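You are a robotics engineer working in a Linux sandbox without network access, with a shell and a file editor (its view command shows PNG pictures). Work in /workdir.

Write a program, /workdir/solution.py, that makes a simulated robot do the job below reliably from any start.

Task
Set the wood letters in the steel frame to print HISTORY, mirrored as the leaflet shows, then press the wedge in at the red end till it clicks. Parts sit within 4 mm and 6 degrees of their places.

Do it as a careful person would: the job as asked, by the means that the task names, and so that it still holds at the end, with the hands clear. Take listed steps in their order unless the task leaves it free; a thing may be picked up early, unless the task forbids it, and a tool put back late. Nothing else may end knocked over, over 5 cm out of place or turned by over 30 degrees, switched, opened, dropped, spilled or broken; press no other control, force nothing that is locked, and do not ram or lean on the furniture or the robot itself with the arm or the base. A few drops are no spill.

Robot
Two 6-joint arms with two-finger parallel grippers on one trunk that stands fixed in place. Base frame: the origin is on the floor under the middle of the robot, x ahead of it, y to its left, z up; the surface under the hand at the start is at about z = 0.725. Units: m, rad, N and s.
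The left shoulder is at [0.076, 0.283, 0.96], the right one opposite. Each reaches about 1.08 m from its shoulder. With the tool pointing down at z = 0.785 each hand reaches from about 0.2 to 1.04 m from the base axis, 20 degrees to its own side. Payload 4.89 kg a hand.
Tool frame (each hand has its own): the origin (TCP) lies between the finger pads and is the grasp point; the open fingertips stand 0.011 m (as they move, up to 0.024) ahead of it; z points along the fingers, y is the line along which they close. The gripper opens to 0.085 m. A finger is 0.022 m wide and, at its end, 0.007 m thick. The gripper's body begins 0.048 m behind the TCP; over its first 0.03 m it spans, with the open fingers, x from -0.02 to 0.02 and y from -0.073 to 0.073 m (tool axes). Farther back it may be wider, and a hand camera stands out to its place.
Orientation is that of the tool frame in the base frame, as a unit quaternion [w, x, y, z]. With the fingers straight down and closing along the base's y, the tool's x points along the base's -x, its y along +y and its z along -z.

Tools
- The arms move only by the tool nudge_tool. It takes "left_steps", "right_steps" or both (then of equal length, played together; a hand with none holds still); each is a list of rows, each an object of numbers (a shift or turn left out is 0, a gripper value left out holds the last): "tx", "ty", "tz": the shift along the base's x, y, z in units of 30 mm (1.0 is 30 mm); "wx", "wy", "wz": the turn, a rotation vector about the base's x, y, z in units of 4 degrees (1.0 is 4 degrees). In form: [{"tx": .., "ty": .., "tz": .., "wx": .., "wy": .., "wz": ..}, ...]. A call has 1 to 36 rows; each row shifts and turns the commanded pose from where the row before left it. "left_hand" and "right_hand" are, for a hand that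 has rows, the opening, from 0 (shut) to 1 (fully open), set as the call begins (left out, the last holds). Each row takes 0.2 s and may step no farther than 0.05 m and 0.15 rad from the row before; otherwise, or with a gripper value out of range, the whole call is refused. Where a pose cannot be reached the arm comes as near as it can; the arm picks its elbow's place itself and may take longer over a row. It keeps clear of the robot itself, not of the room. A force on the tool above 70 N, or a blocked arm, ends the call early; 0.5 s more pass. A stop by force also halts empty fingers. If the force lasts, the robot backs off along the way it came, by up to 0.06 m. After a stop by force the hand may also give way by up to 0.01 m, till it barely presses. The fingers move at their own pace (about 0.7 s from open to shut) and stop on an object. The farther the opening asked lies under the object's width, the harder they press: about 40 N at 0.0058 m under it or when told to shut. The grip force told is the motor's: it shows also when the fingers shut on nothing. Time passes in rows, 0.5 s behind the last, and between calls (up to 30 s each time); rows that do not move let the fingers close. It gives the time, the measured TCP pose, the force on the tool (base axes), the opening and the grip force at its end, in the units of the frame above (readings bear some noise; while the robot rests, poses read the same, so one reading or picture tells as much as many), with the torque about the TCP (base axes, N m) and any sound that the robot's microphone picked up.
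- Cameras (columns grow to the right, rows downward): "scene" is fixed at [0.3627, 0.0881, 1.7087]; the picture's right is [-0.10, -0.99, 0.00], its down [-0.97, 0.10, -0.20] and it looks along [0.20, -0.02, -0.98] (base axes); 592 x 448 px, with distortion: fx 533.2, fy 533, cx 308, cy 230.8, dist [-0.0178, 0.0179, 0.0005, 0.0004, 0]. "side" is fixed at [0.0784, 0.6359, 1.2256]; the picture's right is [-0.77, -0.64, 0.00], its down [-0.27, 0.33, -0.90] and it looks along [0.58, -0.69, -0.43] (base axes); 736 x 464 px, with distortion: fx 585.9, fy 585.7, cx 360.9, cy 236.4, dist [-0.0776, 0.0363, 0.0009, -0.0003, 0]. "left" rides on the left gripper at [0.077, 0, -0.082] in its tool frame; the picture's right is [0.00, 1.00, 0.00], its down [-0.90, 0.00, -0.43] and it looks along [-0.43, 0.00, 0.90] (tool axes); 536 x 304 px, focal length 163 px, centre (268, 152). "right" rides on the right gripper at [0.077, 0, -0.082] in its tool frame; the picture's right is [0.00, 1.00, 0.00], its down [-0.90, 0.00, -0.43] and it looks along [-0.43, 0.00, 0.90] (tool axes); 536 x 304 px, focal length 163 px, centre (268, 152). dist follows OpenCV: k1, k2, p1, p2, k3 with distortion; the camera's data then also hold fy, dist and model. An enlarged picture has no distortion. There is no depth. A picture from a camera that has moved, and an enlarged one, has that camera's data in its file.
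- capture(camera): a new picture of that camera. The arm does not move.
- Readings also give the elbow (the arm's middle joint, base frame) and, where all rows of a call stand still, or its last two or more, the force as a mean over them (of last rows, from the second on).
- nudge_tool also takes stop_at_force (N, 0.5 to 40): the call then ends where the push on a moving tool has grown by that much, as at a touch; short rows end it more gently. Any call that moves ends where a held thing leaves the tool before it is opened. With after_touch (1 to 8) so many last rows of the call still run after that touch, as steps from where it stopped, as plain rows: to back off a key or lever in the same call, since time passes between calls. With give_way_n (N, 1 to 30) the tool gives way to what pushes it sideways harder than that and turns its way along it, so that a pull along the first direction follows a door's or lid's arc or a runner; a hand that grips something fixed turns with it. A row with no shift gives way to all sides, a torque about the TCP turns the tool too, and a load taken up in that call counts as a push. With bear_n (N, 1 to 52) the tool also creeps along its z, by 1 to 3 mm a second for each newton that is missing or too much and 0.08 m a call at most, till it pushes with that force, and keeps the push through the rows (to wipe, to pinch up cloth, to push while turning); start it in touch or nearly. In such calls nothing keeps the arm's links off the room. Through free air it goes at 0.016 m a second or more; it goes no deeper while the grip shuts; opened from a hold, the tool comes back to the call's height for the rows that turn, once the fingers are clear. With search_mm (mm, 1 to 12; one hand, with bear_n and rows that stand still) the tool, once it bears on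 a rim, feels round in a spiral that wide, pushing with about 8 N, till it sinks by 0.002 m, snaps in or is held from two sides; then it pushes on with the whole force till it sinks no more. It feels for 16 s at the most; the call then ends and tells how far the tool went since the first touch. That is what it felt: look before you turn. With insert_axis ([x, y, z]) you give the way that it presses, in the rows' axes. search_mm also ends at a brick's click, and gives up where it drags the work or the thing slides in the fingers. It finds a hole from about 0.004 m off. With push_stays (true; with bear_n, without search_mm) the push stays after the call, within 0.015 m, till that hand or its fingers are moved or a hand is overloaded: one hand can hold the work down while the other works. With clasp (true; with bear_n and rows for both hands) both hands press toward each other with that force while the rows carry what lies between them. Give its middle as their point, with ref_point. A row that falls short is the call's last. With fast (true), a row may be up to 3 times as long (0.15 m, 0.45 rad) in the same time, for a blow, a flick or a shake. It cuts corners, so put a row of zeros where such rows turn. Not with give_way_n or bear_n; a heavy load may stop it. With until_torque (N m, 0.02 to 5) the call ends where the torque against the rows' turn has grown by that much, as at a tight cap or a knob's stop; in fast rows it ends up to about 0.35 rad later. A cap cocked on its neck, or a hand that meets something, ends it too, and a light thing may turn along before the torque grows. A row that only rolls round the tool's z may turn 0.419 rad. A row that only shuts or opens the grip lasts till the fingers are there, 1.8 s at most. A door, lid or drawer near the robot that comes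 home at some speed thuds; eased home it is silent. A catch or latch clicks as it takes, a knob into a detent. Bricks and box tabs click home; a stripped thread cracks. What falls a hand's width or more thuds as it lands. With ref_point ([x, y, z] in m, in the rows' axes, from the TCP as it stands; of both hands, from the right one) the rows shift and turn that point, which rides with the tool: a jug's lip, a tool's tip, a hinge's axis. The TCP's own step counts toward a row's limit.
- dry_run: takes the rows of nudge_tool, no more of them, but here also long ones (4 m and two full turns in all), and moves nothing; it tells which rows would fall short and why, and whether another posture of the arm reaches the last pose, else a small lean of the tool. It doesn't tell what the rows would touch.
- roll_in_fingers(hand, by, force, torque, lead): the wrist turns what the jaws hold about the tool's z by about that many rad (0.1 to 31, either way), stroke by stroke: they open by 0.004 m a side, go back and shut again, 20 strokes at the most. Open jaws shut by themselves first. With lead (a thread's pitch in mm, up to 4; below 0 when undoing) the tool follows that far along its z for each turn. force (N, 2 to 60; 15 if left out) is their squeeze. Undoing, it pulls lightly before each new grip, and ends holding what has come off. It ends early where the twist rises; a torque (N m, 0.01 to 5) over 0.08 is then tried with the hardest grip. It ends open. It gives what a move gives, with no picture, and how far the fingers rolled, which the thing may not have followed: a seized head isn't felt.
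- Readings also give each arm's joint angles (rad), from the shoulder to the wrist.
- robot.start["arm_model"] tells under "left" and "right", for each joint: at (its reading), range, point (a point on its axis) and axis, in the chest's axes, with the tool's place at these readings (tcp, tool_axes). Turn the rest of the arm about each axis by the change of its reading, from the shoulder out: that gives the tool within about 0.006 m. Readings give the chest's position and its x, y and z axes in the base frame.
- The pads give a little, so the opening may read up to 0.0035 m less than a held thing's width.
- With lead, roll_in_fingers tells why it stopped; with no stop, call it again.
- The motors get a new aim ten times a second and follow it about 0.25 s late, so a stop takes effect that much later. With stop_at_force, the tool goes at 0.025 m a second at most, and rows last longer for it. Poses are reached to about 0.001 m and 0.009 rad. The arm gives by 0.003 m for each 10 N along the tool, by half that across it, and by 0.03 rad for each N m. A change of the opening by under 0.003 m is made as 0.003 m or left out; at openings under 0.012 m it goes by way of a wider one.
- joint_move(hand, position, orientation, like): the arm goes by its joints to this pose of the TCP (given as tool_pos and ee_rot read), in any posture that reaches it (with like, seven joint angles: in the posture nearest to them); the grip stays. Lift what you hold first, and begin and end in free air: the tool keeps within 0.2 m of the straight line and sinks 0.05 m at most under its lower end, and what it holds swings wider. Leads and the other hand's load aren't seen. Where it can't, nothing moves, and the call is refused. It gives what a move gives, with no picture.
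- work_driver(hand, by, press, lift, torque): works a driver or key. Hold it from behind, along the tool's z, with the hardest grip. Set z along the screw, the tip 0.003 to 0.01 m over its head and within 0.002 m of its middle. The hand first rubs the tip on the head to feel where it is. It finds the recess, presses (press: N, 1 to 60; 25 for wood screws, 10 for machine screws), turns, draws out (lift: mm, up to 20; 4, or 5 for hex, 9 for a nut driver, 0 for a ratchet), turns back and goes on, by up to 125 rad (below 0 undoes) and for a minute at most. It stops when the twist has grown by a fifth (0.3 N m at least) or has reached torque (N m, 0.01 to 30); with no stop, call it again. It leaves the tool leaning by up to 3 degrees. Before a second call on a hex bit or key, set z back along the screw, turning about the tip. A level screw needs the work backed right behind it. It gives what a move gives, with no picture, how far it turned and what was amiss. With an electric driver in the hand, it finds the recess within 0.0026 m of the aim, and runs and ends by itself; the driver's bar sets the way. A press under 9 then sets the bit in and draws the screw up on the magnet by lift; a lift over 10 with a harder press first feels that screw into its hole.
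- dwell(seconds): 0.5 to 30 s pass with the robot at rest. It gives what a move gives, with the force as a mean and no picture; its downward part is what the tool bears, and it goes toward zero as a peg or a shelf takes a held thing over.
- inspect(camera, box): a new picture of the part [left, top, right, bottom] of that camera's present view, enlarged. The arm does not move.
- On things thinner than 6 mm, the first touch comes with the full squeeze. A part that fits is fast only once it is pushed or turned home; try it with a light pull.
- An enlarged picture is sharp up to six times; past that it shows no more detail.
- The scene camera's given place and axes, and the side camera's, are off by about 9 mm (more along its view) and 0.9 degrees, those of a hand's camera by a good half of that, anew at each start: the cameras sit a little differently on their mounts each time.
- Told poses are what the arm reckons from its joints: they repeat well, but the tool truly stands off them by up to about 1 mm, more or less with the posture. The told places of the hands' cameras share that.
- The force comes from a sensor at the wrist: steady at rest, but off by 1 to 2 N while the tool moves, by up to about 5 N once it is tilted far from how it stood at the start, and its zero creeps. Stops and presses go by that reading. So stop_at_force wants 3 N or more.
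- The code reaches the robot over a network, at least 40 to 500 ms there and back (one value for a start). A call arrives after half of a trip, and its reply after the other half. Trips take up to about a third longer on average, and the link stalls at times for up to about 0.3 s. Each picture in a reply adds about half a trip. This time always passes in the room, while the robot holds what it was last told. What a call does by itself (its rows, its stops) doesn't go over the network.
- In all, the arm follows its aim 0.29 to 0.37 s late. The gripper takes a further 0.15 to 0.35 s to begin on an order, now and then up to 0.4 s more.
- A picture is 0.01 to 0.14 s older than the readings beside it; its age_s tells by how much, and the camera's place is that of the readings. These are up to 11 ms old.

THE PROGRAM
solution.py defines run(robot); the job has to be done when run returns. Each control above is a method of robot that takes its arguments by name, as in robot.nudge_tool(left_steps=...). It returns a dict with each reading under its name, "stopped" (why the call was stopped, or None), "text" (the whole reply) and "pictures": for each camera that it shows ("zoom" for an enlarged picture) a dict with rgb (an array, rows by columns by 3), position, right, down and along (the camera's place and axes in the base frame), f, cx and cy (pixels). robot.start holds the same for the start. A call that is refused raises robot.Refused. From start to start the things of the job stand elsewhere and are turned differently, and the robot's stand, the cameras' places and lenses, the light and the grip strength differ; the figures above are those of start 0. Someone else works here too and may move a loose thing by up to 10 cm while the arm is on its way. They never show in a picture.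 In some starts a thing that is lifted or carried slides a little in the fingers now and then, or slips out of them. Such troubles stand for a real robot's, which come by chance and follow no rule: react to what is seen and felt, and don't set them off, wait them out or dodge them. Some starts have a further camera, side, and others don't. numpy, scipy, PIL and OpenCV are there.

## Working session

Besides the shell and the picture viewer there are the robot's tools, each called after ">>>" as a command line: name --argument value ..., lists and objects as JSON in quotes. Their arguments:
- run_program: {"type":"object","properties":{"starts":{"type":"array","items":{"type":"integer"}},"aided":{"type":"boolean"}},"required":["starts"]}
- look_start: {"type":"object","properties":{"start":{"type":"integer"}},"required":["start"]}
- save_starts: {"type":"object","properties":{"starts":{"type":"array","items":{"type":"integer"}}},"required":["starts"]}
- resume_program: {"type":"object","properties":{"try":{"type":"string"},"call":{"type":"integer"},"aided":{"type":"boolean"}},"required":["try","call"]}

Start 0 reads:
time: 0.0
left_tool_pos: [0.6308, 0.3509, 0.9863]
left_ee_rot: [0.0, 0.0, 1.0, -0.001]
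left_ft_force: [0.3, -0.3, -0.2]
left_wrist_torque: [0.05, 0.04, 0.0]
left_width: 0.0852
left_gripper_force: 0.1
left_joint angles: [-0.115, 0.225, 0.0, 1.728, 1.953, 1.569, -0.115]
left_elbow: [0.1551, 0.4241, 1.3739]
right_tool_pos: [0.6444, -0.278, 1.0043]
right_ee_rot: [0.0, 0.0, 1.0, 0.0]
right_ft_force: [0.0, -0.2, 0.0]
right_wrist_torque: [0.03, 0.0, 0.0]
right_width: 0.0852
right_gripper_force: 0.0
right_joint angles: [0.014, 0.272, 0.0, 1.618, 1.888, 1.571, 0.014]
right_elbow: [0.1739, -0.411, 1.369]
chest position: [-0.0, -0.0, 0.9599]
chest axes: [[1.0, -0.0002, 0.0], [0.0002, 1.0, 0.0], [0.0, 0.0, 1.0]]
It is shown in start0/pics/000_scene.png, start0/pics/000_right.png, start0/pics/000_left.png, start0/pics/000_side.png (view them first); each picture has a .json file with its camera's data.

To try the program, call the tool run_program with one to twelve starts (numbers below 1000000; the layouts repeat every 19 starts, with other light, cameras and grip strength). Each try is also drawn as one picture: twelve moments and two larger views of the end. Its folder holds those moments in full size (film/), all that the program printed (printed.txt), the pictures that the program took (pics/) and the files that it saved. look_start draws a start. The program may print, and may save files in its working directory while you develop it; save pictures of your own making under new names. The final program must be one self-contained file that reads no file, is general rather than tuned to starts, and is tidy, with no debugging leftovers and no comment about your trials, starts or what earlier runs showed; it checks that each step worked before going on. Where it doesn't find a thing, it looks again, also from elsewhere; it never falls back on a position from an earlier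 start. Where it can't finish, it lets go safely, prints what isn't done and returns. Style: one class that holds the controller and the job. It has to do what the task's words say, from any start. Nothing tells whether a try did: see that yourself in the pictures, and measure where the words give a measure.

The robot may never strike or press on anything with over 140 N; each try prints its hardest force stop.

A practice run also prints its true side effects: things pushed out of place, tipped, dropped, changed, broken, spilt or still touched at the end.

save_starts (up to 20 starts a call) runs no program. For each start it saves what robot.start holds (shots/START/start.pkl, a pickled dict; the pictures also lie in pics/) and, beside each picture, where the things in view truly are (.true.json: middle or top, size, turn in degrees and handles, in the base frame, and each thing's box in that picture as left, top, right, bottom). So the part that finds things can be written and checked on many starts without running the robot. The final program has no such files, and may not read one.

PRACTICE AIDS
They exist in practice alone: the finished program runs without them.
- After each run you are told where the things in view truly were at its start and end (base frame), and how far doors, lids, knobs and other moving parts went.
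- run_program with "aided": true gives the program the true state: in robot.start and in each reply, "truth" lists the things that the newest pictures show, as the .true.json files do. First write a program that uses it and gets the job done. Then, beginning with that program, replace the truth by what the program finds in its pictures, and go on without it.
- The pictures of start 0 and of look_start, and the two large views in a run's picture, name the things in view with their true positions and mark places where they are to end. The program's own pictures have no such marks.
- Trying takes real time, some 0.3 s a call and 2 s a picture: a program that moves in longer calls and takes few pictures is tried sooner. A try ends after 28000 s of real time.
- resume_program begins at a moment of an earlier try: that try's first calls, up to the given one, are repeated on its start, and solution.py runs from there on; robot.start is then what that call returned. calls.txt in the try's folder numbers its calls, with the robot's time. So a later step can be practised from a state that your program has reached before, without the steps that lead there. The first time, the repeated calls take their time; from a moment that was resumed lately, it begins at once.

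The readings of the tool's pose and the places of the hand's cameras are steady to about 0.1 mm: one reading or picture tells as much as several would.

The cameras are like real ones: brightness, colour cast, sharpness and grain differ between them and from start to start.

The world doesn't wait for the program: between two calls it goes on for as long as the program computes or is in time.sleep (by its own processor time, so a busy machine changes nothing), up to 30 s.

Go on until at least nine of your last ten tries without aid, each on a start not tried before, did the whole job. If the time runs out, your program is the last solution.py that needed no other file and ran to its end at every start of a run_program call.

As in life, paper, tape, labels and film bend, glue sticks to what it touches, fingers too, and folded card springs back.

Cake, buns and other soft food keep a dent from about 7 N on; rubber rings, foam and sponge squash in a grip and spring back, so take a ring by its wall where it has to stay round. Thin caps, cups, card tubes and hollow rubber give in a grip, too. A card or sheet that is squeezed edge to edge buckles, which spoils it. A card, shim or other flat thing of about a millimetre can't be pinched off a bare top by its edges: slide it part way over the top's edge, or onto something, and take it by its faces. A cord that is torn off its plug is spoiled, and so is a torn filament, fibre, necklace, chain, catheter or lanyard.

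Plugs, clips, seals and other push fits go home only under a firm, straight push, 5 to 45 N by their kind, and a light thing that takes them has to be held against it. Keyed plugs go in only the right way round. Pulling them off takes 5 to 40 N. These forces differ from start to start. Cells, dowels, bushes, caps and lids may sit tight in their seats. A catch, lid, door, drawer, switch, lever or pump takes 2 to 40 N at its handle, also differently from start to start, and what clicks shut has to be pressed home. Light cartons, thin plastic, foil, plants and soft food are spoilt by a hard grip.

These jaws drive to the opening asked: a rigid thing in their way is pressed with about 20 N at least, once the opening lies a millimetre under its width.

```bash
cd /workdir; ls -laR . | head -50; cat start0/pics/*.json; nproc; free -g; python3 -c "import numpy, scipy, cv2, PIL, sys; print(sys.version, numpy.__version__, scipy.__version__, cv2.__version__, PIL.__version__)"
```

```text
.:
total 16
drwxr-xr-x  4 agent agent 4096 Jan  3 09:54 .
drwxr-xr-x 22 root  root  4096 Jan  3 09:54 ..
drwxr-xr-x  2 agent agent 4096 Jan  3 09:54 pics
drwxr-xr-x  3 agent agent 4096 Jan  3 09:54 start0

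./pics:
total 8
drwxr-xr-x 2 agent agent 4096 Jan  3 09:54 .
drwxr-xr-x 4 agent agent 4096 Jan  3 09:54 ..

./start0:
total 12
drwxr-xr-x 3 agent agent 4096 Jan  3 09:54 .
drwxr-xr-x 4 agent agent 4096 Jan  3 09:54 ..
drwxr-xr-x 2 agent agent 4096 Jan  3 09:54 pics

./start0/pics:
total 1392
drwxr-xr-x 2 agent agent   4096 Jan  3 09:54 .
drwxr-xr-x 3 agent agent   4096 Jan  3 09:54 ..
-rw-r--r-- 1 agent agent    194 Jan  1  1970 000_left.json
-rw-r--r-- 1 agent agent 249924 Jan  1  1970 000_left.png
-rw-r--r-- 1 agent agent    197 Jan  1  1970 000_right.json
-rw-r--r-- 1 agent agent 277731 Jan  1  1970 000_right.png
-rw-r--r-- 1 agent agent    277 Jan  1  1970 000_scene.json
-rw-r--r-- 1 agent agent 351393 Jan  1  1970 000_scene.png
-rw-r--r-- 1 agent agent    277 Jan  1  1970 000_side.json
-rw-r--r-- 1 agent agent 515301 Jan  1  1970 000_side.png
{"position": [0.554, 0.3509, 1.0682], "right": [-0.0004, 1.0, -0.0012], "down": [0.9025, 0.001, 0.4306], "along": [0.4306, -0.001, -0.9025], "f": 163.3, "cx": 268.0, "cy": 152.0, "age_s": 0.025}{"position": [0.5677, -0.278, 1.0866], "right": [0.0008, 1.0, -0.0001], "down": [0.9031, -0.0007, 0.4295], "along": [0.4295, -0.0004, -0.9031], "f": 163.3, "cx": 268.0, "cy": 152.0, "age_s": 0.047}{"position": [0.3627, 0.0881, 1.7087], "right": [-0.1039, -0.9946, 0.0], "down": [-0.9746, 0.1018, -0.1995], "along": [0.1985, -0.0207, -0.9799], "f": 533.2, "cx": 308.0, "cy": 230.8, "fy": 533.0, "dist": [-0.0178, 0.0179, 0.0005, 0.0004, 0], "model": "radial", "age_s": 0.052}{"position": [0.0784, 0.6359, 1.2256], "right": [-0.7688, -0.6394, 0.0], "down": [-0.2743, 0.3298, -0.9033], "along": [0.5776, -0.6945, -0.429], "f": 585.9, "cx": 360.9, "cy": 236.4, "fy": 585.7, "dist": [-0.0776, 0.0363, 0.0009, -0.0003, 0], "model": "radial", "age_s": 0.036}2
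               total        used        free      shared  buff/cache   available
Mem:               3           0           3           0           0           3
Swap:              0           0           0
3.13.15 (main, Aug  5 2026, 12:25:43) [GCC 15.3.0] 2.3.5 1.16.1 4.12.0 12.3.0
```

View /workdir/start0/pics/000_scene.png

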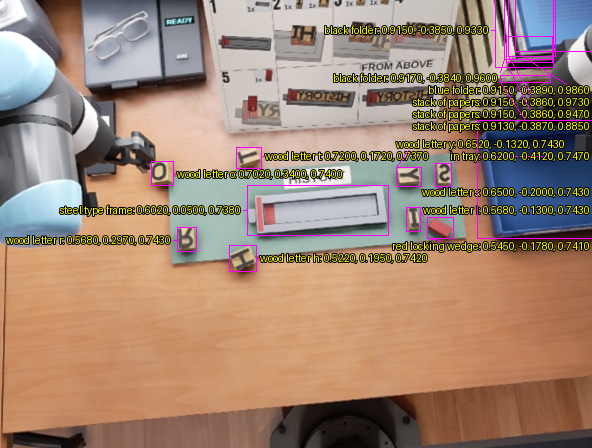

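View /workdir/start0/pics/000_right.png

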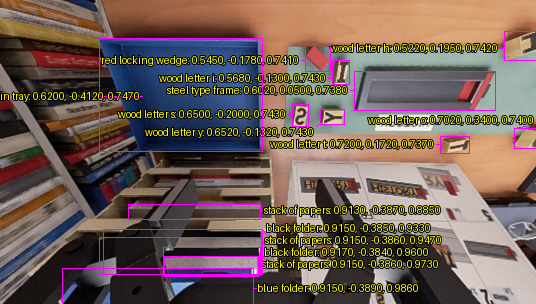

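View /workdir/start0/pics/000_left.png

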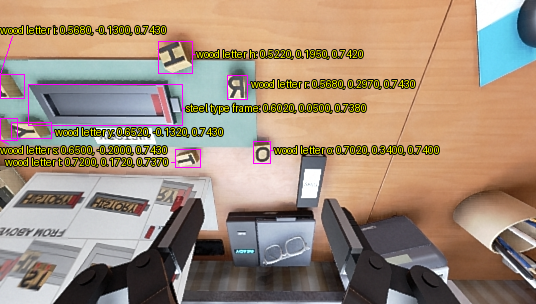

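View /workdir/start0/pics/000_side.png

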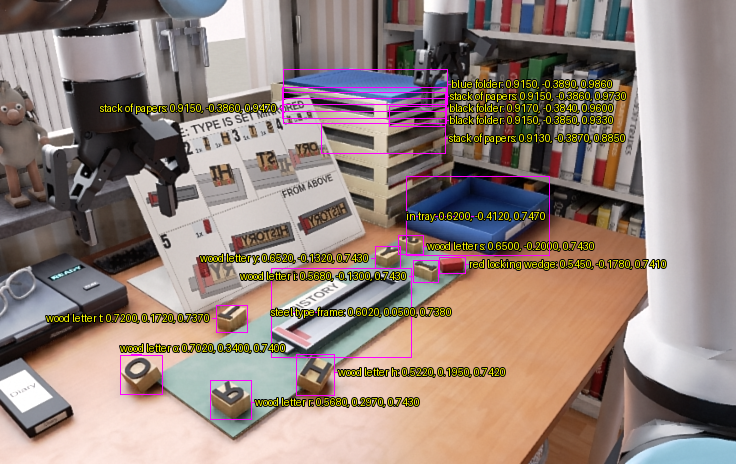

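>>> save_starts --starts '[0,1,2,3,4,5,6,7,8,9,10,11,12,13,14,15,16,17,18]'

```text
shots/0: start.pkl, pics/000_scene.true.json, pics/000_right.true.json, pics/000_left.true.json, pics/000_side.true.json
shots/1: start.pkl, pics/000_scene.true.json, pics/000_right.true.json, pics/000_left.true.json, pics/000_side.true.json
shots/2: start.pkl, pics/000_scene.true.json, pics/000_right.true.json, pics/000_left.true.json, pics/000_side.true.json
shots/3: start.pkl, pics/000_scene.true.json, pics/000_right.true.json, pics/000_left.true.json, pics/000_side.true.json
shots/4: start.pkl, pics/000_scene.true.json, pics/000_right.true.json, pics/000_left.true.json, pics/000_side.true.json
shots/5: start.pkl, pics/000_scene.true.json, pics/000_right.true.json, pics/000_left.true.json, pics/000_side.true.json
shots/6: start.pkl, pics/000_scene.true.json, pics/000_right.true.json, pics/000_left.true.json, pics/000_side.true.json
shots/7: start.pkl, pics/000_scene.true.json, pics/000_right.true.json, pics/000_left.true.json, pics/000_side.true.json
shots/8: start.pkl, pics/000_scene.true.json, pics/000_right.true.json, pics/000_left.true.json, pics/000_side.true.json
shots/9: start.pkl, pics/000_scene.true.json, pics/000_right.true.json, pics/000_left.true.json, pics/000_side.true.json
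shots/10: start.pkl, pics/000_scene.true.json, pics/000_right.true.json, pics/000_left.true.json, pics/000_side.true.json
shots/11: start.pkl, pics/000_scene.true.json, pics/000_right.true.json, pics/000_left.true.json, pics/000_side.true.json
shots/12: start.pkl, pics/000_scene.true.json, pics/000_right.true.json, pics/000_left.true.json, pics/000_side.true.json
shots/13: start.pkl, pics/000_scene.true.json, pics/000_right.true.json, pics/000_left.true.json, pics/000_side.true.json
shots/14: start.pkl, pics/000_scene.true.json, pics/000_right.true.json, pics/000_left.true.json, pics/000_side.true.json
shots/15: start.pkl, pics/000_scene.true.json, pics/000_right.true.json, pics/000_left.true.json, pics/000_side.true.json
shots/16: start.pkl, pics/000_scene.true.json, pics/000_right.true.json, pics/000_left.true.json, pics/000_side.true.json
shots/17: start.pkl, pics/000_scene.true.json, pics/000_right.true.json, pics/000_left.true.json, pics/000_side.true.json
shots/18: start.pkl, pics/000_scene.true.json, pics/000_right.true.json, pics/000_left.true.json, pics/000_side.true.json
```

```bash
cd /workdir; ls -R shots/0 shots/1; cat shots/0/pics/000_scene.true.json; python3 -c "
import pickle
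d=pickle.load(open('shots/0/start.pkl','rb'))
for k,v in d.items():
    if k=='pictures':
        for c,p in v.items(): print(c,{a:(b.shape if hasattr(b,'shape') else b) for a,b in p.items()})
    else: print(repr(k),':',v)
"
```

```text
shots/0:
pics
start.pkl

shots/0/pics:
000_left.json
000_left.png
000_left.true.json
000_right.json
000_right.png
000_right.true.json
000_scene.json
000_scene.png
000_scene.true.json
000_side.json
000_side.png
000_side.true.json

shots/1:
pics
start.pkl

shots/1/pics:
000_left.json
000_left.png
000_left.true.json
000_right.json
000_right.png
000_right.true.json
000_scene.json
000_scene.png
000_scene.true.json
000_side.json
000_side.png
000_side.true.json
{"time_s": 0.0, "things": [{"name": "steel type frame", "centre": [0.602, 0.05, 0.738], "size": [0.263, 0.073, 0.014], "yaw": -90.0, "tilt": 0, "foot_top_z": [0.731, 0.745], "box": [247, 185, 388, 235]}, {"name": "wood letter h", "centre": [0.522, 0.195, 0.742], "size": [0.032, 0.04, 0.023], "yaw": -160.0, "tilt": 17, "foot_top_z": [0.725, 0.76], "box": [229, 245, 256, 271]}, {"name": "wood letter i", "centre": [0.568, -0.13, 0.743], "size": [0.018, 0.04, 0.023], "yaw": -90.0, "tilt": 0, "foot_top_z": [0.731, 0.754], "box": [406, 207, 420, 231]}, {"name": "wood letter s", "centre": [0.65, -0.2, 0.743], "size": [0.024, 0.04, 0.023], "yaw": -95.0, "tilt": 0, "foot_top_z": [0.731, 0.754], "box": [435, 163, 451, 186]}, {"name": "wood letter t", "centre": [0.72, 0.172, 0.737], "size": [0.026, 0.04, 0.023], "yaw": 13.0, "tilt": 0, "foot_top_z": [0.725, 0.748], "box": [236, 147, 261, 168]}, {"name": "wood letter o", "centre": [0.702, 0.34, 0.74], "size": [0.034, 0.04, 0.023], "yaw": 90.0, "tilt": 15, "foot_top_z": [0.725, 0.756], "box": [151, 161, 173, 185]}, {"name": "wood letter r", "centre":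 [0.568, 0.297, 0.743], "size": [0.03, 0.04, 0.023], "yaw": 90.0, "tilt": 0, "foot_top_z": [0.731, 0.754], "box": [177, 227, 196, 251]}, {"name": "wood letter y", "centre": [0.652, -0.132, 0.743], "size": [0.028, 0.04, 0.023], "yaw": 180.0, "tilt": 0, "foot_top_z": [0.731, 0.754], "box": [396, 167, 421, 186]}, {"name": "red locking wedge", "centre": [0.545, -0.178, 0.741], "size": [0.02, 0.04, 0.02], "yaw": -36.0, "tilt": 0, "foot_top_z": [0.731, 0.751], "box": [427, 217, 453, 238]}, {"name": "blue folder", "centre": [0.915, -0.389, 0.986], "size": [0.21, 0.297, 0.013], "yaw": -89.0, "tilt": 0, "foot_top_z": [0.979, 0.993], "box": [515, -5, 618, 51]}, {"name": "stack of papers", "centre": [0.915, -0.386, 0.973], "size": [0.21, 0.297, 0.013], "yaw": -90.0, "tilt": 0, "foot_top_z": [0.966, 0.979], "box": [508, -5, 555, 56]}, {"name": "black folder", "centre": [0.917, -0.384, 0.96], "size": [0.21, 0.297, 0.013], "yaw": -90.0, "tilt": 0, "foot_top_z": [0.953, 0.966], "box": [504, -5, 553, 59]}, {"name": "stack of papers", "centre": [0.915, -0.386, 0.947], "size": [0.21, 0.297, 0.013], "yaw": -91.0, "tilt": 0, "foot_top_z": [0.94, 0.953], "box": [506, 36, 552, 62]}, {"name": "black folder", "centre": [0.915, -0.385, 0.933], "size": [0.21, 0.297, 0.013], "yaw": -91.0, "tilt": 0, "foot_top_z": [0.927, 0.94], "box": [495, -5, 553, 67]}, {"name": "in tray", "centre": [0.62, -0.412, 0.747], "size": [0.26, 0.2, 0.045], "yaw": -90.0, "tilt": 0, "foot_top_z": [0.725, 0.77], "box": [477, 120, 619, 238]}, {"name": "stack of papers", "centre": [0.913, -0.387, 0.885], "size": [0.21, 0.297, 0.011], "yaw": -90.0, "tilt": 0, "foot_top_z": [0.88, 0.891], "box": [500, 75, 550, 82]}]}'stopped' : None
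'text' : time: 0.0
left_tool_pos: [0.6308, 0.3509, 0.9863]
left_ee_rot: [0.0, 0.0, 1.0, -0.001]
left_ft_force: [0.3, -0.3, -0.2]
left_wrist_torque: [0.05, 0.04, 0.0]
left_width: 0.0852
left_gripper_force: 0.1
left_joint angles: [-0.115, 0.225, 0.0, 1.728, 1.953, 1.569, -0.115]
left_elbow: [0.1551, 0.4241, 1.3739]
right_tool_pos: [0.6444, -0.278, 1.0043]
right_ee_rot: [0.0, 0.0, 1.0, 0.0]
right_ft_force: [0.0, -0.2, 0.0]
right_wrist_torque: [0.03, 0.0, 0.0]
right_width: 0.0852
right_gripper_force: 0.0
right_joint angles: [0.014, 0.272, 0.0, 1.618, 1.888, 1.571, 0.014]
right_elbow: [0.1739, -0.411, 1.369]
chest position: [-0.0, -0.0, 0.9599]
chest axes: [[1.0, -0.0002, 0.0], [0.0002, 1.0, 0.0], [0.0, 0.0, 1.0]]
'time' : 0.0
'left_tool_pos' : [0.6308, 0.3509, 0.9863]
'left_ee_rot' : [0.0, 0.0, 1.0, -0.001]
'left_ft_force' : [0.3, -0.3, -0.2]
'left_wrist_torque' : [0.05, 0.04, 0.0]
'left_width' : 0.0852
'left_gripper_force' : 0.1
'left_joint angles' : [-0.115, 0.225, 0.0, 1.728, 1.953, 1.569, -0.115]
'left_elbow' : [0.1551, 0.4241, 1.3739]
'right_tool_pos' : [0.6444, -0.278, 1.0043]
'right_ee_rot' : [0.0, 0.0, 1.0, 0.0]
'right_ft_force' : [0.0, -0.2, 0.0]
'right_wrist_torque' : [0.03, 0.0, 0.0]
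'right_width' : 0.0852
'right_gripper_force' : 0.0
'right_joint angles' : [0.014, 0.272, 0.0, 1.618, 1.888, 1.571, 0.014]
'right_elbow' : [0.1739, -0.411, 1.369]
'chest position' : [-0.0, -0.0, 0.9599]
'chest axes' : [[1.0, -0.0002, 0.0], [0.0002, 1.0, 0.0], [0.0, 0.0, 1.0]]
scene {'position': (3,), 'right': (3,), 'down': (3,), 'along': (3,), 'f': 533.2, 'cx': 308.0, 'cy': 230.8, 'fy': 533.0, 'dist': (5,), 'model': 'radial', 'age_s': 0.052, 'rgb': (448, 592, 3)}
right {'position': (3,), 'right': (3,), 'down': (3,), 'along': (3,), 'f': 163.3, 'cx': 268.0, 'cy': 152.0, 'age_s': 0.047, 'rgb': (304, 536, 3)}
left {'position': (3,), 'right': (3,), 'down': (3,), 'along': (3,), 'f': 163.3, 'cx': 268.0, 'cy': 152.0, 'age_s': 0.025, 'rgb': (304, 536, 3)}
side {'position': (3,), 'right': (3,), 'down': (3,), 'along': (3,), 'f': 585.9, 'cx': 360.9, 'cy': 236.4, 'fy': 585.7, 'dist': (5,), 'model': 'radial', 'age_s': 0.036, 'rgb': (464, 736, 3)}
'arm_model' : {'left': {'at': [-0.11554, 0.22532, 0.00017, 1.72718, 1.9532, 1.5694, -0.11467], 'range': [[-2.96706, 2.96706], [-1.65806, 1.95477], [0.0, 0.0], [0.03491, 2.86234], [-1.15192, 4.76475], [-2.96706, 2.96706], [-3.05433, 3.05433]], 'point': [[0.06, 0.42, 0.0], [0.0759, 0.2829, 0.0], [0.0759, 0.2829, 0.0], [0.1551, 0.424, 0.4143], [0.5165, 0.4659, 0.2682], [0.5311, 0.3398, 0.2682], [0.6305, 0.3512, 0.1683]], 'axis': [[0.0, 0.0, -1.0], [-0.1153, 0.9933, 0.0], [0.0, 0.0, 0.0], [-0.1153, 0.9933, 0.0], [0.1153, -0.9933, 0.0], [0.9933, 0.1153, 0.0006], [-0.0008, 0.0012, 1.0]], 'slides': [False, False, False, False, False, False, False], 'tcp': [0.6306, 0.351, 0.0262], 'tool_axes': [[-1.0, -0.0009, -0.0008], [-0.0009, 1.0, -0.0012], [0.0008, -0.0012, -1.0]]}, 'right': {'at': [0.01379, 0.2721, 0.0, 1.61722, 1.8888, 1.57062, 0.01414], 'range':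 [[-2.96706, 2.96706], [-1.65806, 1.95477], [0.0, 0.0], [0.03491, 2.86234], [-1.15192, 4.76475], [-2.96706, 2.96706], [-3.05433, 3.05433]], 'point': [[0.06, -0.42, 0.0], [0.0581, -0.282, 0.0], [0.0581, -0.282, 0.0], [0.1741, -0.4114, 0.4094], [0.5464, -0.4063, 0.2866], [0.5446, -0.2793, 0.2866], [0.6446, -0.2779, 0.1865]], 'axis': [[0.0, 0.0, 1.0], [-0.0139, 0.9999, 0.0], [0.0, 0.0, 0.0], [-0.0139, 0.9999, 0.0], [0.0139, -0.9999, 0.0], [-0.9999, -0.0139, 0.0005], [-0.0005, 0.0002, -1.0]], 'slides': [False, False, False, False, False, False, False], 'tcp': [0.6445, -0.2778, 0.0445], 'tool_axes': [[-1.0, 0.0002, 0.0005], [0.0002, 1.0, 0.0002], [-0.0005, 0.0002, -1.0]]}}
```

```bash
cd /workdir; cat > t1.py <<'E'
import pickle, json, cv2, numpy as np
ims=[]
for s in range(19):
    d=pickle.load(open(f'shots/{s}/start.pkl','rb'))
    im=d['pictures']['scene']['rgb'][:,:,::-1].copy()
    cv2.putText(im,str(s),(5,25),0,1,(0,255,255),2)
    ims.append(cv2.resize(im,(592,448)))
    print(s, list(d['pictures']), d['left_tool_pos'], d['right_tool_pos'], d['pictures']['scene']['position'], d['pictures']['scene']['f'], d['pictures']['left']['f'],d['pictures']['scene']['rgb'].shape)
    seen={}
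    for c in d['pictures']:
        for t in json.load(open(f'shots/{s}/pics/000_{c}.true.json'))['things']:
            if 'wood' in t['name'] or 'wedge' in t['name'] or 'frame' in t['name']: seen[t['name']]=t
    for k in sorted(seen):
        t=seen[k]; print('    ',k,t['centre'],t['size'],t['yaw'],t['tilt'],t['foot_top_z'])
ims.append(np.zeros_like(ims[0]))
for k in range(0,20,6):
    sub=ims[k:k+6]
    while len(sub)<6: sub.append(np.zeros_like(ims[0]))
    cv2.imwrite(f'/tmp/m{k//6}.png',np.vstack([np.hstack(sub[:3]),np.hstack(sub[3:])]))
E
python3 t1.py
```

```text
0 ['scene', 'right', 'left', 'side'] [0.6308, 0.3509, 0.9863] [0.6444, -0.278, 1.0043] [0.3627 0.0881 1.7087] 533.2 163.3 (448, 592, 3)
     red locking wedge [0.545, -0.178, 0.741] [0.02, 0.04, 0.02] -36.0 0 [0.731, 0.751]
     steel type frame [0.602, 0.05, 0.738] [0.263, 0.073, 0.014] -90.0 0 [0.731, 0.745]
     wood letter h [0.522, 0.195, 0.742] [0.032, 0.04, 0.023] -160.0 17 [0.725, 0.76]
     wood letter i [0.568, -0.13, 0.743] [0.018, 0.04, 0.023] -90.0 0 [0.731, 0.754]
     wood letter o [0.702, 0.34, 0.74] [0.034, 0.04, 0.023] 90.0 15 [0.725, 0.756]
     wood letter r [0.568, 0.297, 0.743] [0.03, 0.04, 0.023] 90.0 0 [0.731, 0.754]
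     wood letter s [0.65, -0.2, 0.743] [0.024, 0.04, 0.023] -95.0 0 [0.731, 0.754]
     wood letter t [0.72, 0.172, 0.737] [0.026, 0.04, 0.023] 13.0 0 [0.725, 0.748]
     wood letter y [0.652, -0.132, 0.743] [0.028, 0.04, 0.023] 180.0 0 [0.731, 0.754]
1 ['scene', 'right', 'left', 'side'] [0.5306, 0.2951, 1.0032] [0.7039, -0.2982, 1.0363] [ 0.3544 -0.0071  1.7275] 596.0 163.3 (448, 592, 3)
     red locking wedge [0.504, -0.185, 0.741] [0.02, 0.04, 0.02] 175.0 0 [0.731, 0.751]
     steel type frame [0.552, 0.05, 0.738] [0.263, 0.073, 0.014] -90.0 0 [0.731, 0.745]
     wood letter h [0.52, 0.23, 0.743] [0.032, 0.04, 0.023] -84.0 0 [0.731, 0.754]
     wood letter i [0.548, -0.156, 0.743] [0.018, 0.04, 0.023] 89.0 0 [0.731, 0.754]
     wood letter o [0.633, 0.328, 0.743] [0.034, 0.04, 0.023] 43.0 0 [0.731, 0.754]
     wood letter r [0.544, 0.287, 0.743] [0.03, 0.04, 0.023] 2.0 0 [0.731, 0.754]
     wood letter s [0.6, -0.2, 0.743] [0.024, 0.04, 0.023] -95.0 0 [0.731, 0.754]
     wood letter t [0.628, 0.139, 0.743] [0.026, 0.04, 0.023] -144.0 0 [0.731, 0.754]
     wood letter y [0.602, -0.132, 0.743] [0.028, 0.04, 0.023] 180.0 0 [0.731, 0.754]
2 ['scene', 'right', 'left', 'side'] [0.6898, 0.3748, 1.027] [0.672, -0.3123, 1.0774] [ 0.4054 -0.0474  1.7543] 479.5 163.3 (448, 592, 3)
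     red locking wedge [0.54, -0.24, 0.741] [0.02, 0.04, 0.02] -34.0 0 [0.731, 0.751]
     steel type frame [0.551, 0.014, 0.738] [0.263, 0.073, 0.014] 19.0 0 [0.731, 0.745]
     wood letter h [0.487, 0.184, 0.743] [0.032, 0.04, 0.023] 103.0 0 [0.731, 0.754]
     wood letter i [0.55, -0.103, 0.743] [0.018, 0.04, 0.023] -104.0 0 [0.731, 0.754]
     wood letter o [0.633, 0.248, 0.743] [0.034, 0.04, 0.023] -42.0 0 [0.731, 0.754]
     wood letter r [0.538, 0.244, 0.743] [0.03, 0.04, 0.023] 8.0 0 [0.731, 0.754]
     wood letter s [0.6, -0.25, 0.743] [0.024, 0.04, 0.023] -95.0 0 [0.731, 0.754]
     wood letter t [0.661, 0.15, 0.737] [0.026, 0.04, 0.023] -6.0 0 [0.725, 0.748]
     wood letter y [0.602, -0.182, 0.743] [0.028, 0.04, 0.023] 180.0 0 [0.731, 0.754]
3 ['scene', 'right', 'left', 'side'] [0.6405, 0.3115, 1.0442] [0.5323, -0.2629, 0.984] [0.2864 0.0656 1.6843] 578.7 163.3 (448, 592, 3)
     red locking wedge [0.524, -0.225, 0.741] [0.02, 0.04, 0.02] -69.0 0 [0.731, 0.751]
     steel type frame [0.539, -0.004, 0.738] [0.263, 0.073, 0.014] -101.0 0 [0.731, 0.745]
     wood letter h [0.52, 0.18, 0.743] [0.032, 0.04, 0.023] -84.0 0 [0.731, 0.754]
     wood letter i [0.518, -0.18, 0.743] [0.018, 0.04, 0.023] -90.0 0 [0.731, 0.754]
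     wood letter o [0.643, 0.291, 0.741] [0.034, 0.04, 0.023] -39.0 10 [0.725, 0.757]
     wood letter r [0.546, 0.238, 0.743] [0.03, 0.04, 0.023] -133.0 0 [0.731, 0.754]
     wood letter s [0.6, -0.25, 0.743] [0.024, 0.04, 0.023] -95.0 0 [0.731, 0.754]
     wood letter t [0.657, 0.08, 0.741] [0.026, 0.04, 0.023] 126.0 10 [0.725, 0.756]
     wood letter y [0.602, -0.182, 0.743] [0.028, 0.04, 0.023] 180.0 0 [0.731, 0.754]
     wood type board [0.56, 0.0, 0.728] [0.56, 0.17, 0.006] -90.0 0 [0.725, 0.731]
4 ['scene', 'right', 'left', 'side'] [0.5697, 0.2442, 1.0588] [0.5266, -0.1908, 1.0637] [0.3879 0.0209 1.6948] 550.2 163.3 (448, 592, 3)
     red locking wedge [0.549, -0.233, 0.741] [0.02, 0.04, 0.02] 42.0 19 [0.724, 0.757]
     steel type frame [0.606, 0.098, 0.738] [0.263, 0.073, 0.014] 177.0 0 [0.731, 0.745]
     wood letter h [0.59, 0.226, 0.743] [0.032, 0.04, 0.023] -125.0 0 [0.731, 0.754]
     wood letter i [0.602, -0.109, 0.743] [0.018, 0.04, 0.023] -148.0 0 [0.731, 0.754]
     wood letter o [0.631, 0.294, 0.743] [0.034, 0.04, 0.023] -23.0 0 [0.731, 0.754]
     wood letter r [0.546, 0.289, 0.743] [0.03, 0.04, 0.023] -4.0 0 [0.731, 0.754]
     wood letter s [0.65, -0.2, 0.743] [0.024, 0.04, 0.023] -95.0 0 [0.731, 0.754]
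     wood letter t [0.729, 0.172, 0.737] [0.026, 0.04, 0.023] 90.0 0 [0.725, 0.748]
     wood letter y [0.652, -0.132, 0.743] [0.028, 0.04, 0.023] 180.0 0 [0.731, 0.754]
     wood type board [0.61, 0.05, 0.728] [0.56, 0.17, 0.006] -90.0 0 [0.725, 0.731]
     wood type leaflet [0.869, 0.016, 0.858] [0.42, 0.193, 0.265] -91.0 0 [0.725, 0.99]
5 ['scene', 'right', 'left', 'side'] [0.5316, 0.176, 0.976] [0.6174, -0.3972, 1.0109] [ 0.2512 -0.2305  1.6888] 524.7 163.3 (448, 592, 3)
     red locking wedge [0.502, -0.306, 0.741] [0.02, 0.04, 0.02] 158.0 0 [0.731, 0.751]
     steel type frame [0.552, -0.05, 0.738] [0.263, 0.073, 0.014] -90.0 0 [0.731, 0.745]
     wood letter h [0.467, 0.083, 0.741] [0.032, 0.04, 0.023] 119.0 11 [0.725, 0.758]
     wood letter i [0.501, -0.24, 0.743] [0.018, 0.04, 0.023] -52.0 0 [0.731, 0.754]
     wood letter o [0.6, 0.196, 0.743] [0.034, 0.04, 0.023] 0.0 0 [0.731, 0.754]
     wood letter r [0.498, 0.178, 0.743] [0.03, 0.04, 0.023] 48.0 0 [0.731, 0.754]
     wood letter s [0.6, -0.3, 0.743] [0.024, 0.04, 0.023] -95.0 0 [0.731, 0.754]
     wood letter t [0.644, 0.139, 0.743] [0.026, 0.04, 0.023] 16.0 0 [0.731, 0.754]
     wood letter y [0.602, -0.232, 0.743] [0.028, 0.04, 0.023] 180.0 0 [0.731, 0.754]
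6 ['scene', 'right', 'left', 'side'] [0.6194, 0.2841, 1.0711] [0.5103, -0.2307, 1.0044] [0.4958 0.1208 2.0521] 608.8 163.3 (448, 592, 3)
     red locking wedge [0.49, -0.286, 0.74] [0.02, 0.04, 0.02] -18.0 15 [0.724, 0.755]
     steel type frame [0.516, 0.049, 0.738] [0.263, 0.073, 0.014] 21.0 0 [0.731, 0.745]
     wood letter h [0.498, 0.172, 0.743] [0.032, 0.04, 0.023] 59.0 0 [0.731, 0.754]
     wood letter i [0.53, -0.215, 0.743] [0.018, 0.04, 0.023] 168.0 0 [0.731, 0.754]
     wood letter o [0.63, 0.275, 0.743] [0.034, 0.04, 0.023] -17.0 0 [0.731, 0.754]
     wood letter r [0.543, 0.239, 0.743] [0.03, 0.04, 0.023] 173.0 0 [0.731, 0.754]
     wood letter s [0.6, -0.25, 0.743] [0.024, 0.04, 0.023] -95.0 0 [0.731, 0.754]
     wood letter t [0.594, 0.205, 0.743] [0.026, 0.04, 0.023] 8.0 0 [0.731, 0.754]
     wood letter y [0.602, -0.182, 0.743] [0.028, 0.04, 0.023] 180.0 0 [0.731, 0.754]
     wood type board [0.56, 0.0, 0.728] [0.56, 0.17, 0.006] -90.0 0 [0.725, 0.731]
     wood type leaflet [0.827, -0.044, 0.858] [0.42, 0.193, 0.265] -84.0 0 [0.725, 0.99]
7 ['scene', 'right', 'left', 'side'] [0.5605, 0.2125, 1.0191] [0.5787, -0.2601, 1.0306] [0.2378 0.114  1.6506] 462.8 163.3 (448, 592, 3)
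     red locking wedge [0.536, -0.255, 0.741] [0.02, 0.04, 0.02] -19.0 0 [0.731, 0.751]
     steel type frame [0.518, 0.017, 0.738] [0.263, 0.073, 0.014] -139.0 0 [0.731, 0.745]
     wood letter h [0.517, 0.196, 0.743] [0.032, 0.04, 0.023] 177.0 0 [0.731, 0.754]
     wood letter i [0.539, -0.211, 0.743] [0.018, 0.04, 0.023] 87.0 0 [0.731, 0.754]
     wood letter o [0.632, 0.269, 0.743] [0.034, 0.04, 0.023] -81.0 0 [0.731, 0.754]
     wood letter r [0.518, 0.247, 0.743] [0.03, 0.04, 0.023] 90.0 0 [0.731, 0.754]
     wood letter s [0.6, -0.25, 0.743] [0.024, 0.04, 0.023] -95.0 0 [0.731, 0.754]
     wood letter t [0.68, 0.168, 0.737] [0.026, 0.04, 0.023] 179.0 0 [0.725, 0.748]
     wood letter y [0.602, -0.182, 0.743] [0.028, 0.04, 0.023] 180.0 0 [0.731, 0.754]
     wood type board [0.56, 0.0, 0.728] [0.56, 0.17, 0.006] -90.0 0 [0.725, 0.731]
8 ['scene', 'right', 'left', 'side'] [0.656, 0.3054, 0.9776] [0.7026, -0.2572, 1.0027] [ 0.3027 -0.1018  1.6856] 475.8 163.3 (448, 592, 3)
     red locking wedge [0.535, -0.29, 0.739] [0.02, 0.04, 0.02] -147.0 13 [0.724, 0.754]
     steel type frame [0.535, 0.032, 0.738] [0.263, 0.073, 0.014] 144.0 0 [0.731, 0.745]
     wood letter h [0.47, 0.18, 0.742] [0.032, 0.04, 0.023] 135.0 13 [0.725, 0.759]
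     wood letter i [0.521, -0.199, 0.743] [0.018, 0.04, 0.023] -81.0 0 [0.731, 0.754]
     wood letter o [0.636, 0.285, 0.742] [0.034, 0.04, 0.023] -24.0 13 [0.725, 0.759]
     wood letter r [0.549, 0.268, 0.743] [0.03, 0.04, 0.023] -158.0 0 [0.731, 0.754]
     wood letter s [0.6, -0.25, 0.743] [0.024, 0.04, 0.023] -95.0 0 [0.731, 0.754]
     wood letter t [0.661, 0.22, 0.737] [0.026, 0.04, 0.023] -173.0 0 [0.725, 0.748]
     wood letter y [0.602, -0.182, 0.743] [0.028, 0.04, 0.023] 180.0 0 [0.731, 0.754]
9 ['scene', 'right', 'left', 'side'] [0.6839, 0.3074, 1.0151] [0.678, -0.2788, 1.0675] [0.2502 0.0338 1.6982] 543.6 163.3 (448, 592, 3)
     red locking wedge [0.54, -0.237, 0.741] [0.02, 0.04, 0.02] -135.0 0 [0.731, 0.751]
     steel type frame [0.552, 0.0, 0.738] [0.263, 0.073, 0.014] -90.0 0 [0.731, 0.745]
     wood letter h [0.465, 0.131, 0.741] [0.032, 0.04, 0.023] -95.0 12 [0.725, 0.757]
     wood letter i [0.481, -0.156, 0.743] [0.018, 0.04, 0.023] 41.0 0 [0.731, 0.754]
     wood letter o [0.641, 0.276, 0.743] [0.034, 0.04, 0.023] -49.0 0 [0.731, 0.754]
     wood letter r [0.534, 0.244, 0.743] [0.03, 0.04, 0.023] -31.0 0 [0.731, 0.754]
     wood letter s [0.6, -0.25, 0.743] [0.024, 0.04, 0.023] -95.0 0 [0.731, 0.754]
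     wood letter t [0.637, 0.196, 0.743] [0.026, 0.04, 0.023] 168.0 0 [0.731, 0.754]
     wood letter y [0.602, -0.182, 0.743] [0.028, 0.04, 0.023] 180.0 0 [0.731, 0.754]
10 ['scene', 'right', 'left', 'side'] [0.5979, 0.2251, 1.0578] [0.6168, -0.2178, 1.0381] [ 0.2555 -0.12    1.66  ] 466.4 163.3 (448, 592, 3)
     red locking wedge [0.537, -0.243, 0.741] [0.02, 0.04, 0.02] -76.0 0 [0.731, 0.751]
     steel type frame [0.552, 0.0, 0.738] [0.263, 0.073, 0.014] -90.0 0 [0.731, 0.745]
     wood letter h [0.527, 0.198, 0.743] [0.032, 0.04, 0.023] -106.0 0 [0.731, 0.754]
     wood letter i [0.471, -0.158, 0.742] [0.018, 0.04, 0.023] 84.0 16 [0.725, 0.759]
     wood letter o [0.6, 0.246, 0.743] [0.034, 0.04, 0.023] 0.0 0 [0.731, 0.754]
     wood letter r [0.518, 0.247, 0.743] [0.03, 0.04, 0.023] 90.0 0 [0.731, 0.754]
     wood letter s [0.6, -0.25, 0.743] [0.024, 0.04, 0.023] -95.0 0 [0.731, 0.754]
     wood letter t [0.623, 0.092, 0.743] [0.026, 0.04, 0.023] -80.0 0 [0.731, 0.754]
     wood letter y [0.602, -0.182, 0.743] [0.028, 0.04, 0.023] 180.0 0 [0.731, 0.754]
     wood type leaflet [0.805, -0.054, 0.858] [0.42, 0.193, 0.265] -90.0 0 [0.725, 0.99]
11 ['scene', 'right', 'left', 'side'] [0.5024, 0.2486, 1.0711] [0.5654, -0.1847, 0.9815] [0.2457 0.1244 1.6892] 474.9 163.3 (448, 592, 3)
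     red locking wedge [0.544, -0.235, 0.741] [0.02, 0.04, 0.02] -146.0 0 [0.731, 0.751]
     steel type frame [0.524, -0.012, 0.738] [0.263, 0.073, 0.014] -176.0 0 [0.731, 0.745]
     wood letter h [0.498, 0.18, 0.743] [0.032, 0.04, 0.023] -88.0 0 [0.731, 0.754]
     wood letter i [0.468, -0.152, 0.741] [0.018, 0.04, 0.023] -98.0 14 [0.725, 0.758]
     wood letter o [0.626, 0.278, 0.743] [0.034, 0.04, 0.023] 19.0 0 [0.731, 0.754]
     wood letter r [0.518, 0.247, 0.743] [0.03, 0.04, 0.023] 90.0 0 [0.731, 0.754]
     wood letter s [0.6, -0.25, 0.743] [0.024, 0.04, 0.023] -95.0 0 [0.731, 0.754]
     wood letter t [0.673, 0.137, 0.737] [0.026, 0.04, 0.023] 102.0 0 [0.725, 0.748]
     wood letter y [0.602, -0.182, 0.743] [0.028, 0.04, 0.023] 180.0 0 [0.731, 0.754]
     wood type board [0.56, 0.0, 0.728] [0.56, 0.17, 0.006] -90.0 0 [0.725, 0.731]
     wood type leaflet [0.826, -0.066, 0.858] [0.42, 0.193, 0.265] -87.0 0 [0.725, 0.99]
12 ['scene', 'right', 'left', 'side'] [0.6842, 0.273, 1.0545] [0.6407, -0.326, 1.0201] [ 0.2705 -0.1108  1.7143] 457.3 163.3 (448, 592, 3)
     red locking wedge [0.546, -0.257, 0.741] [0.02, 0.04, 0.02] 36.0 0 [0.731, 0.751]
     steel type frame [0.548, -0.003, 0.738] [0.263, 0.073, 0.014] -89.0 0 [0.731, 0.745]
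     wood letter h [0.514, 0.177, 0.743] [0.032, 0.04, 0.023] -83.0 0 [0.731, 0.754]
     wood letter i [0.476, -0.159, 0.743] [0.018, 0.04, 0.023] 149.0 0 [0.731, 0.754]
     wood letter o [0.593, 0.244, 0.743] [0.034, 0.04, 0.023] 1.0 0 [0.731, 0.754]
     wood letter r [0.511, 0.244, 0.743] [0.03, 0.04, 0.023] 91.0 0 [0.731, 0.754]
     wood letter s [0.6, -0.252, 0.743] [0.024, 0.04, 0.023] -94.0 0 [0.731, 0.754]
     wood letter t [0.634, 0.106, 0.743] [0.026, 0.04, 0.023] -148.0 0 [0.731, 0.754]
     wood letter y [0.601, -0.184, 0.743] [0.028, 0.04, 0.023] -179.0 0 [0.731, 0.754]
13 ['scene', 'right', 'left', 'side'] [0.6439, 0.2378, 1.021] [0.5373, -0.1589, 0.9963] [0.5129 0.121  1.6961] 566.3 163.3 (448, 592, 3)
     red locking wedge [0.586, -0.238, 0.741] [0.02, 0.04, 0.02] -173.0 0 [0.731, 0.751]
     steel type frame [0.607, 0.054, 0.738] [0.263, 0.073, 0.014] -16.0 0 [0.731, 0.745]
     wood letter h [0.558, 0.195, 0.743] [0.032, 0.04, 0.023] -176.0 0 [0.731, 0.754]
     wood letter i [0.516, -0.133, 0.741] [0.018, 0.04, 0.023] 64.0 13 [0.725, 0.757]
     wood letter o [0.675, 0.272, 0.743] [0.034, 0.04, 0.023] -33.0 0 [0.731, 0.754]
     wood letter r [0.568, 0.247, 0.743] [0.03, 0.04, 0.023] 90.0 0 [0.731, 0.754]
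     wood letter s [0.65, -0.25, 0.743] [0.024, 0.04, 0.023] -95.0 0 [0.731, 0.754]
     wood letter t [0.729, 0.172, 0.737] [0.026, 0.04, 0.023] 156.0 0 [0.725, 0.748]
     wood letter y [0.652, -0.182, 0.743] [0.028, 0.04, 0.023] 180.0 0 [0.731, 0.754]
     wood type board [0.61, 0.0, 0.728] [0.56, 0.17, 0.006] -90.0 0 [0.725, 0.731]
     wood type leaflet [0.882, -0.034, 0.858] [0.42, 0.193, 0.265] -91.0 0 [0.725, 0.99]
14 ['scene', 'right', 'left', 'side'] [0.5895, 0.2121, 1.0119] [0.5801, -0.3002, 1.0757] [ 0.3958 -0.0892  1.6911] 504.6 163.3 (448, 592, 3)
     red locking wedge [0.579, -0.266, 0.741] [0.02, 0.04, 0.02] 28.0 0 [0.731, 0.751]
     steel type frame [0.602, -0.05, 0.738] [0.263, 0.073, 0.014] -90.0 0 [0.731, 0.745]
     wood letter h [0.57, 0.13, 0.743] [0.032, 0.04, 0.023] -84.0 0 [0.731, 0.754]
     wood letter i [0.548, -0.206, 0.743] [0.018, 0.04, 0.023] 88.0 0 [0.731, 0.754]
     wood letter o [0.684, 0.212, 0.743] [0.034, 0.04, 0.023] 43.0 0 [0.731, 0.754]
     wood letter r [0.579, 0.205, 0.743] [0.03, 0.04, 0.023] 57.0 0 [0.731, 0.754]
     wood letter s [0.65, -0.3, 0.743] [0.024, 0.04, 0.023] -95.0 0 [0.731, 0.754]
     wood letter t [0.717, 0.037, 0.737] [0.026, 0.04, 0.023] -176.0 0 [0.725, 0.748]
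     wood letter y [0.652, -0.232, 0.743] [0.028, 0.04, 0.023] 180.0 0 [0.731, 0.754]
     wood type board [0.61, -0.05, 0.728] [0.56, 0.17, 0.006] -90.0 0 [0.725, 0.731]
15 ['scene', 'right', 'left', 'side'] [0.6828, 0.1935, 0.9716] [0.5465, -0.407, 1.0285] [ 0.3111 -0.1784  1.6894] 518.5 163.3 (448, 592, 3)
     red locking wedge [0.592, -0.34, 0.741] [0.02, 0.04, 0.02] -149.0 0 [0.731, 0.751]
     steel type frame [0.567, -0.089, 0.738] [0.263, 0.073, 0.014] -10.0 0 [0.731, 0.745]
     wood letter h [0.57, 0.08, 0.743] [0.032, 0.04, 0.023] -84.0 0 [0.731, 0.754]
     wood letter i [0.533, -0.265, 0.743] [0.018, 0.04, 0.023] -40.0 0 [0.731, 0.754]
     wood letter o [0.666, 0.19, 0.741] [0.034, 0.04, 0.023] 177.0 12 [0.725, 0.756]
     wood letter r [0.597, 0.185, 0.742] [0.03, 0.04, 0.023] -4.0 16 [0.725, 0.759]
     wood letter s [0.65, -0.35, 0.743] [0.024, 0.04, 0.023] -95.0 0 [0.731, 0.754]
     wood letter t [0.619, 0.012, 0.743] [0.026, 0.04, 0.023] 92.0 0 [0.731, 0.754]
     wood letter y [0.652, -0.282, 0.743] [0.028, 0.04, 0.023] 180.0 0 [0.731, 0.754]
     wood type board [0.61, -0.1, 0.728] [0.56, 0.17, 0.006] -90.0 0 [0.725, 0.731]
16 ['scene', 'right', 'left', 'side'] [0.54, 0.1495, 0.9889] [0.5114, -0.3041, 0.9724] [ 0.3012 -0.111   1.6684] 520.3 163.3 (448, 592, 3)
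     red locking wedge [0.531, -0.224, 0.741] [0.02, 0.04, 0.02] 79.0 0 [0.731, 0.751]
     steel type frame [0.561, -0.031, 0.738] [0.263, 0.073, 0.014] -162.0 0 [0.731, 0.745]
     wood letter h [0.52, 0.18, 0.743] [0.032, 0.04, 0.023] -84.0 0 [0.731, 0.754]
     wood letter i [0.518, -0.18, 0.743] [0.018, 0.04, 0.023] -90.0 0 [0.731, 0.754]
     wood letter o [0.626, 0.246, 0.743] [0.034, 0.04, 0.023] -135.0 0 [0.731, 0.754]
     wood letter r [0.547, 0.243, 0.743] [0.03, 0.04, 0.023] 61.0 0 [0.731, 0.754]
     wood letter s [0.6, -0.25, 0.743] [0.024, 0.04, 0.023] -95.0 0 [0.731, 0.754]
     wood letter t [0.663, 0.097, 0.74] [0.026, 0.04, 0.023] 65.0 9 [0.725, 0.755]
     wood letter y [0.602, -0.182, 0.743] [0.028, 0.04, 0.023] -180.0 0 [0.731, 0.754]
     wood type board [0.56, 0.0, 0.728] [0.56, 0.17, 0.006] -90.0 0 [0.725, 0.731]
17 ['scene', 'right', 'left', 'side'] [0.5705, 0.2866, 0.9966] [0.6859, -0.3176, 1.0344] [ 0.2973 -0.0777  1.7189] 529.2 163.3 (448, 592, 3)
     red locking wedge [0.533, -0.213, 0.741] [0.02, 0.04, 0.02] 93.0 0 [0.731, 0.751]
     steel type frame [0.552, 0.0, 0.738] [0.263, 0.073, 0.014] -90.0 0 [0.731, 0.745]
     wood letter h [0.465, 0.18, 0.741] [0.032, 0.04, 0.023] 155.0 12 [0.725, 0.757]
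     wood letter i [0.459, -0.153, 0.734] [0.018, 0.04, 0.023] -169.0 90 [0.725, 0.743]
     wood letter o [0.6, 0.246, 0.743] [0.034, 0.04, 0.023] 0.0 0 [0.731, 0.754]
     wood letter r [0.518, 0.247, 0.743] [0.03, 0.04, 0.023] 90.0 0 [0.731, 0.754]
     wood letter s [0.6, -0.25, 0.743] [0.024, 0.04, 0.023] -95.0 0 [0.731, 0.754]
     wood letter t [0.661, 0.17, 0.74] [0.026, 0.04, 0.023] 143.0 10 [0.725, 0.755]
     wood letter y [0.602, -0.182, 0.743] [0.028, 0.04, 0.023] 180.0 0 [0.731, 0.754]
18 ['scene', 'right', 'left', 'side'] [0.6531, 0.2294, 1.0695] [0.7036, -0.2213, 1.0006] [ 0.3449 -0.0519  1.7099] 474.7 163.3 (448, 592, 3)
     red locking wedge [0.477, -0.305, 0.735] [0.02, 0.04, 0.02] -105.0 90 [0.725, 0.745]
     steel type frame [0.507, 0.049, 0.738] [0.263, 0.073, 0.014] 2.0 0 [0.731, 0.745]
     wood letter h [0.564, 0.174, 0.743] [0.032, 0.04, 0.023] -4.0 0 [0.731, 0.754]
     wood letter i [0.518, -0.18, 0.743] [0.018, 0.04, 0.023] -90.0 0 [0.731, 0.754]
     wood letter o [0.6, 0.246, 0.743] [0.034, 0.04, 0.023] 0.0 0 [0.731, 0.754]
     wood letter r [0.518, 0.247, 0.743] [0.03, 0.04, 0.023] 90.0 0 [0.731, 0.754]
     wood letter s [0.6, -0.25, 0.743] [0.024, 0.04, 0.023] -95.0 0 [0.731, 0.754]
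     wood letter t [0.677, 0.145, 0.737] [0.026, 0.04, 0.023] 68.0 0 [0.725, 0.748]
     wood letter y [0.602, -0.182, 0.743] [0.028, 0.04, 0.023] 180.0 0 [0.731, 0.754]
     wood type leaflet [0.845, -0.079, 0.858] [0.42, 0.193, 0.265] -92.0 0 [0.725, 0.99]
```

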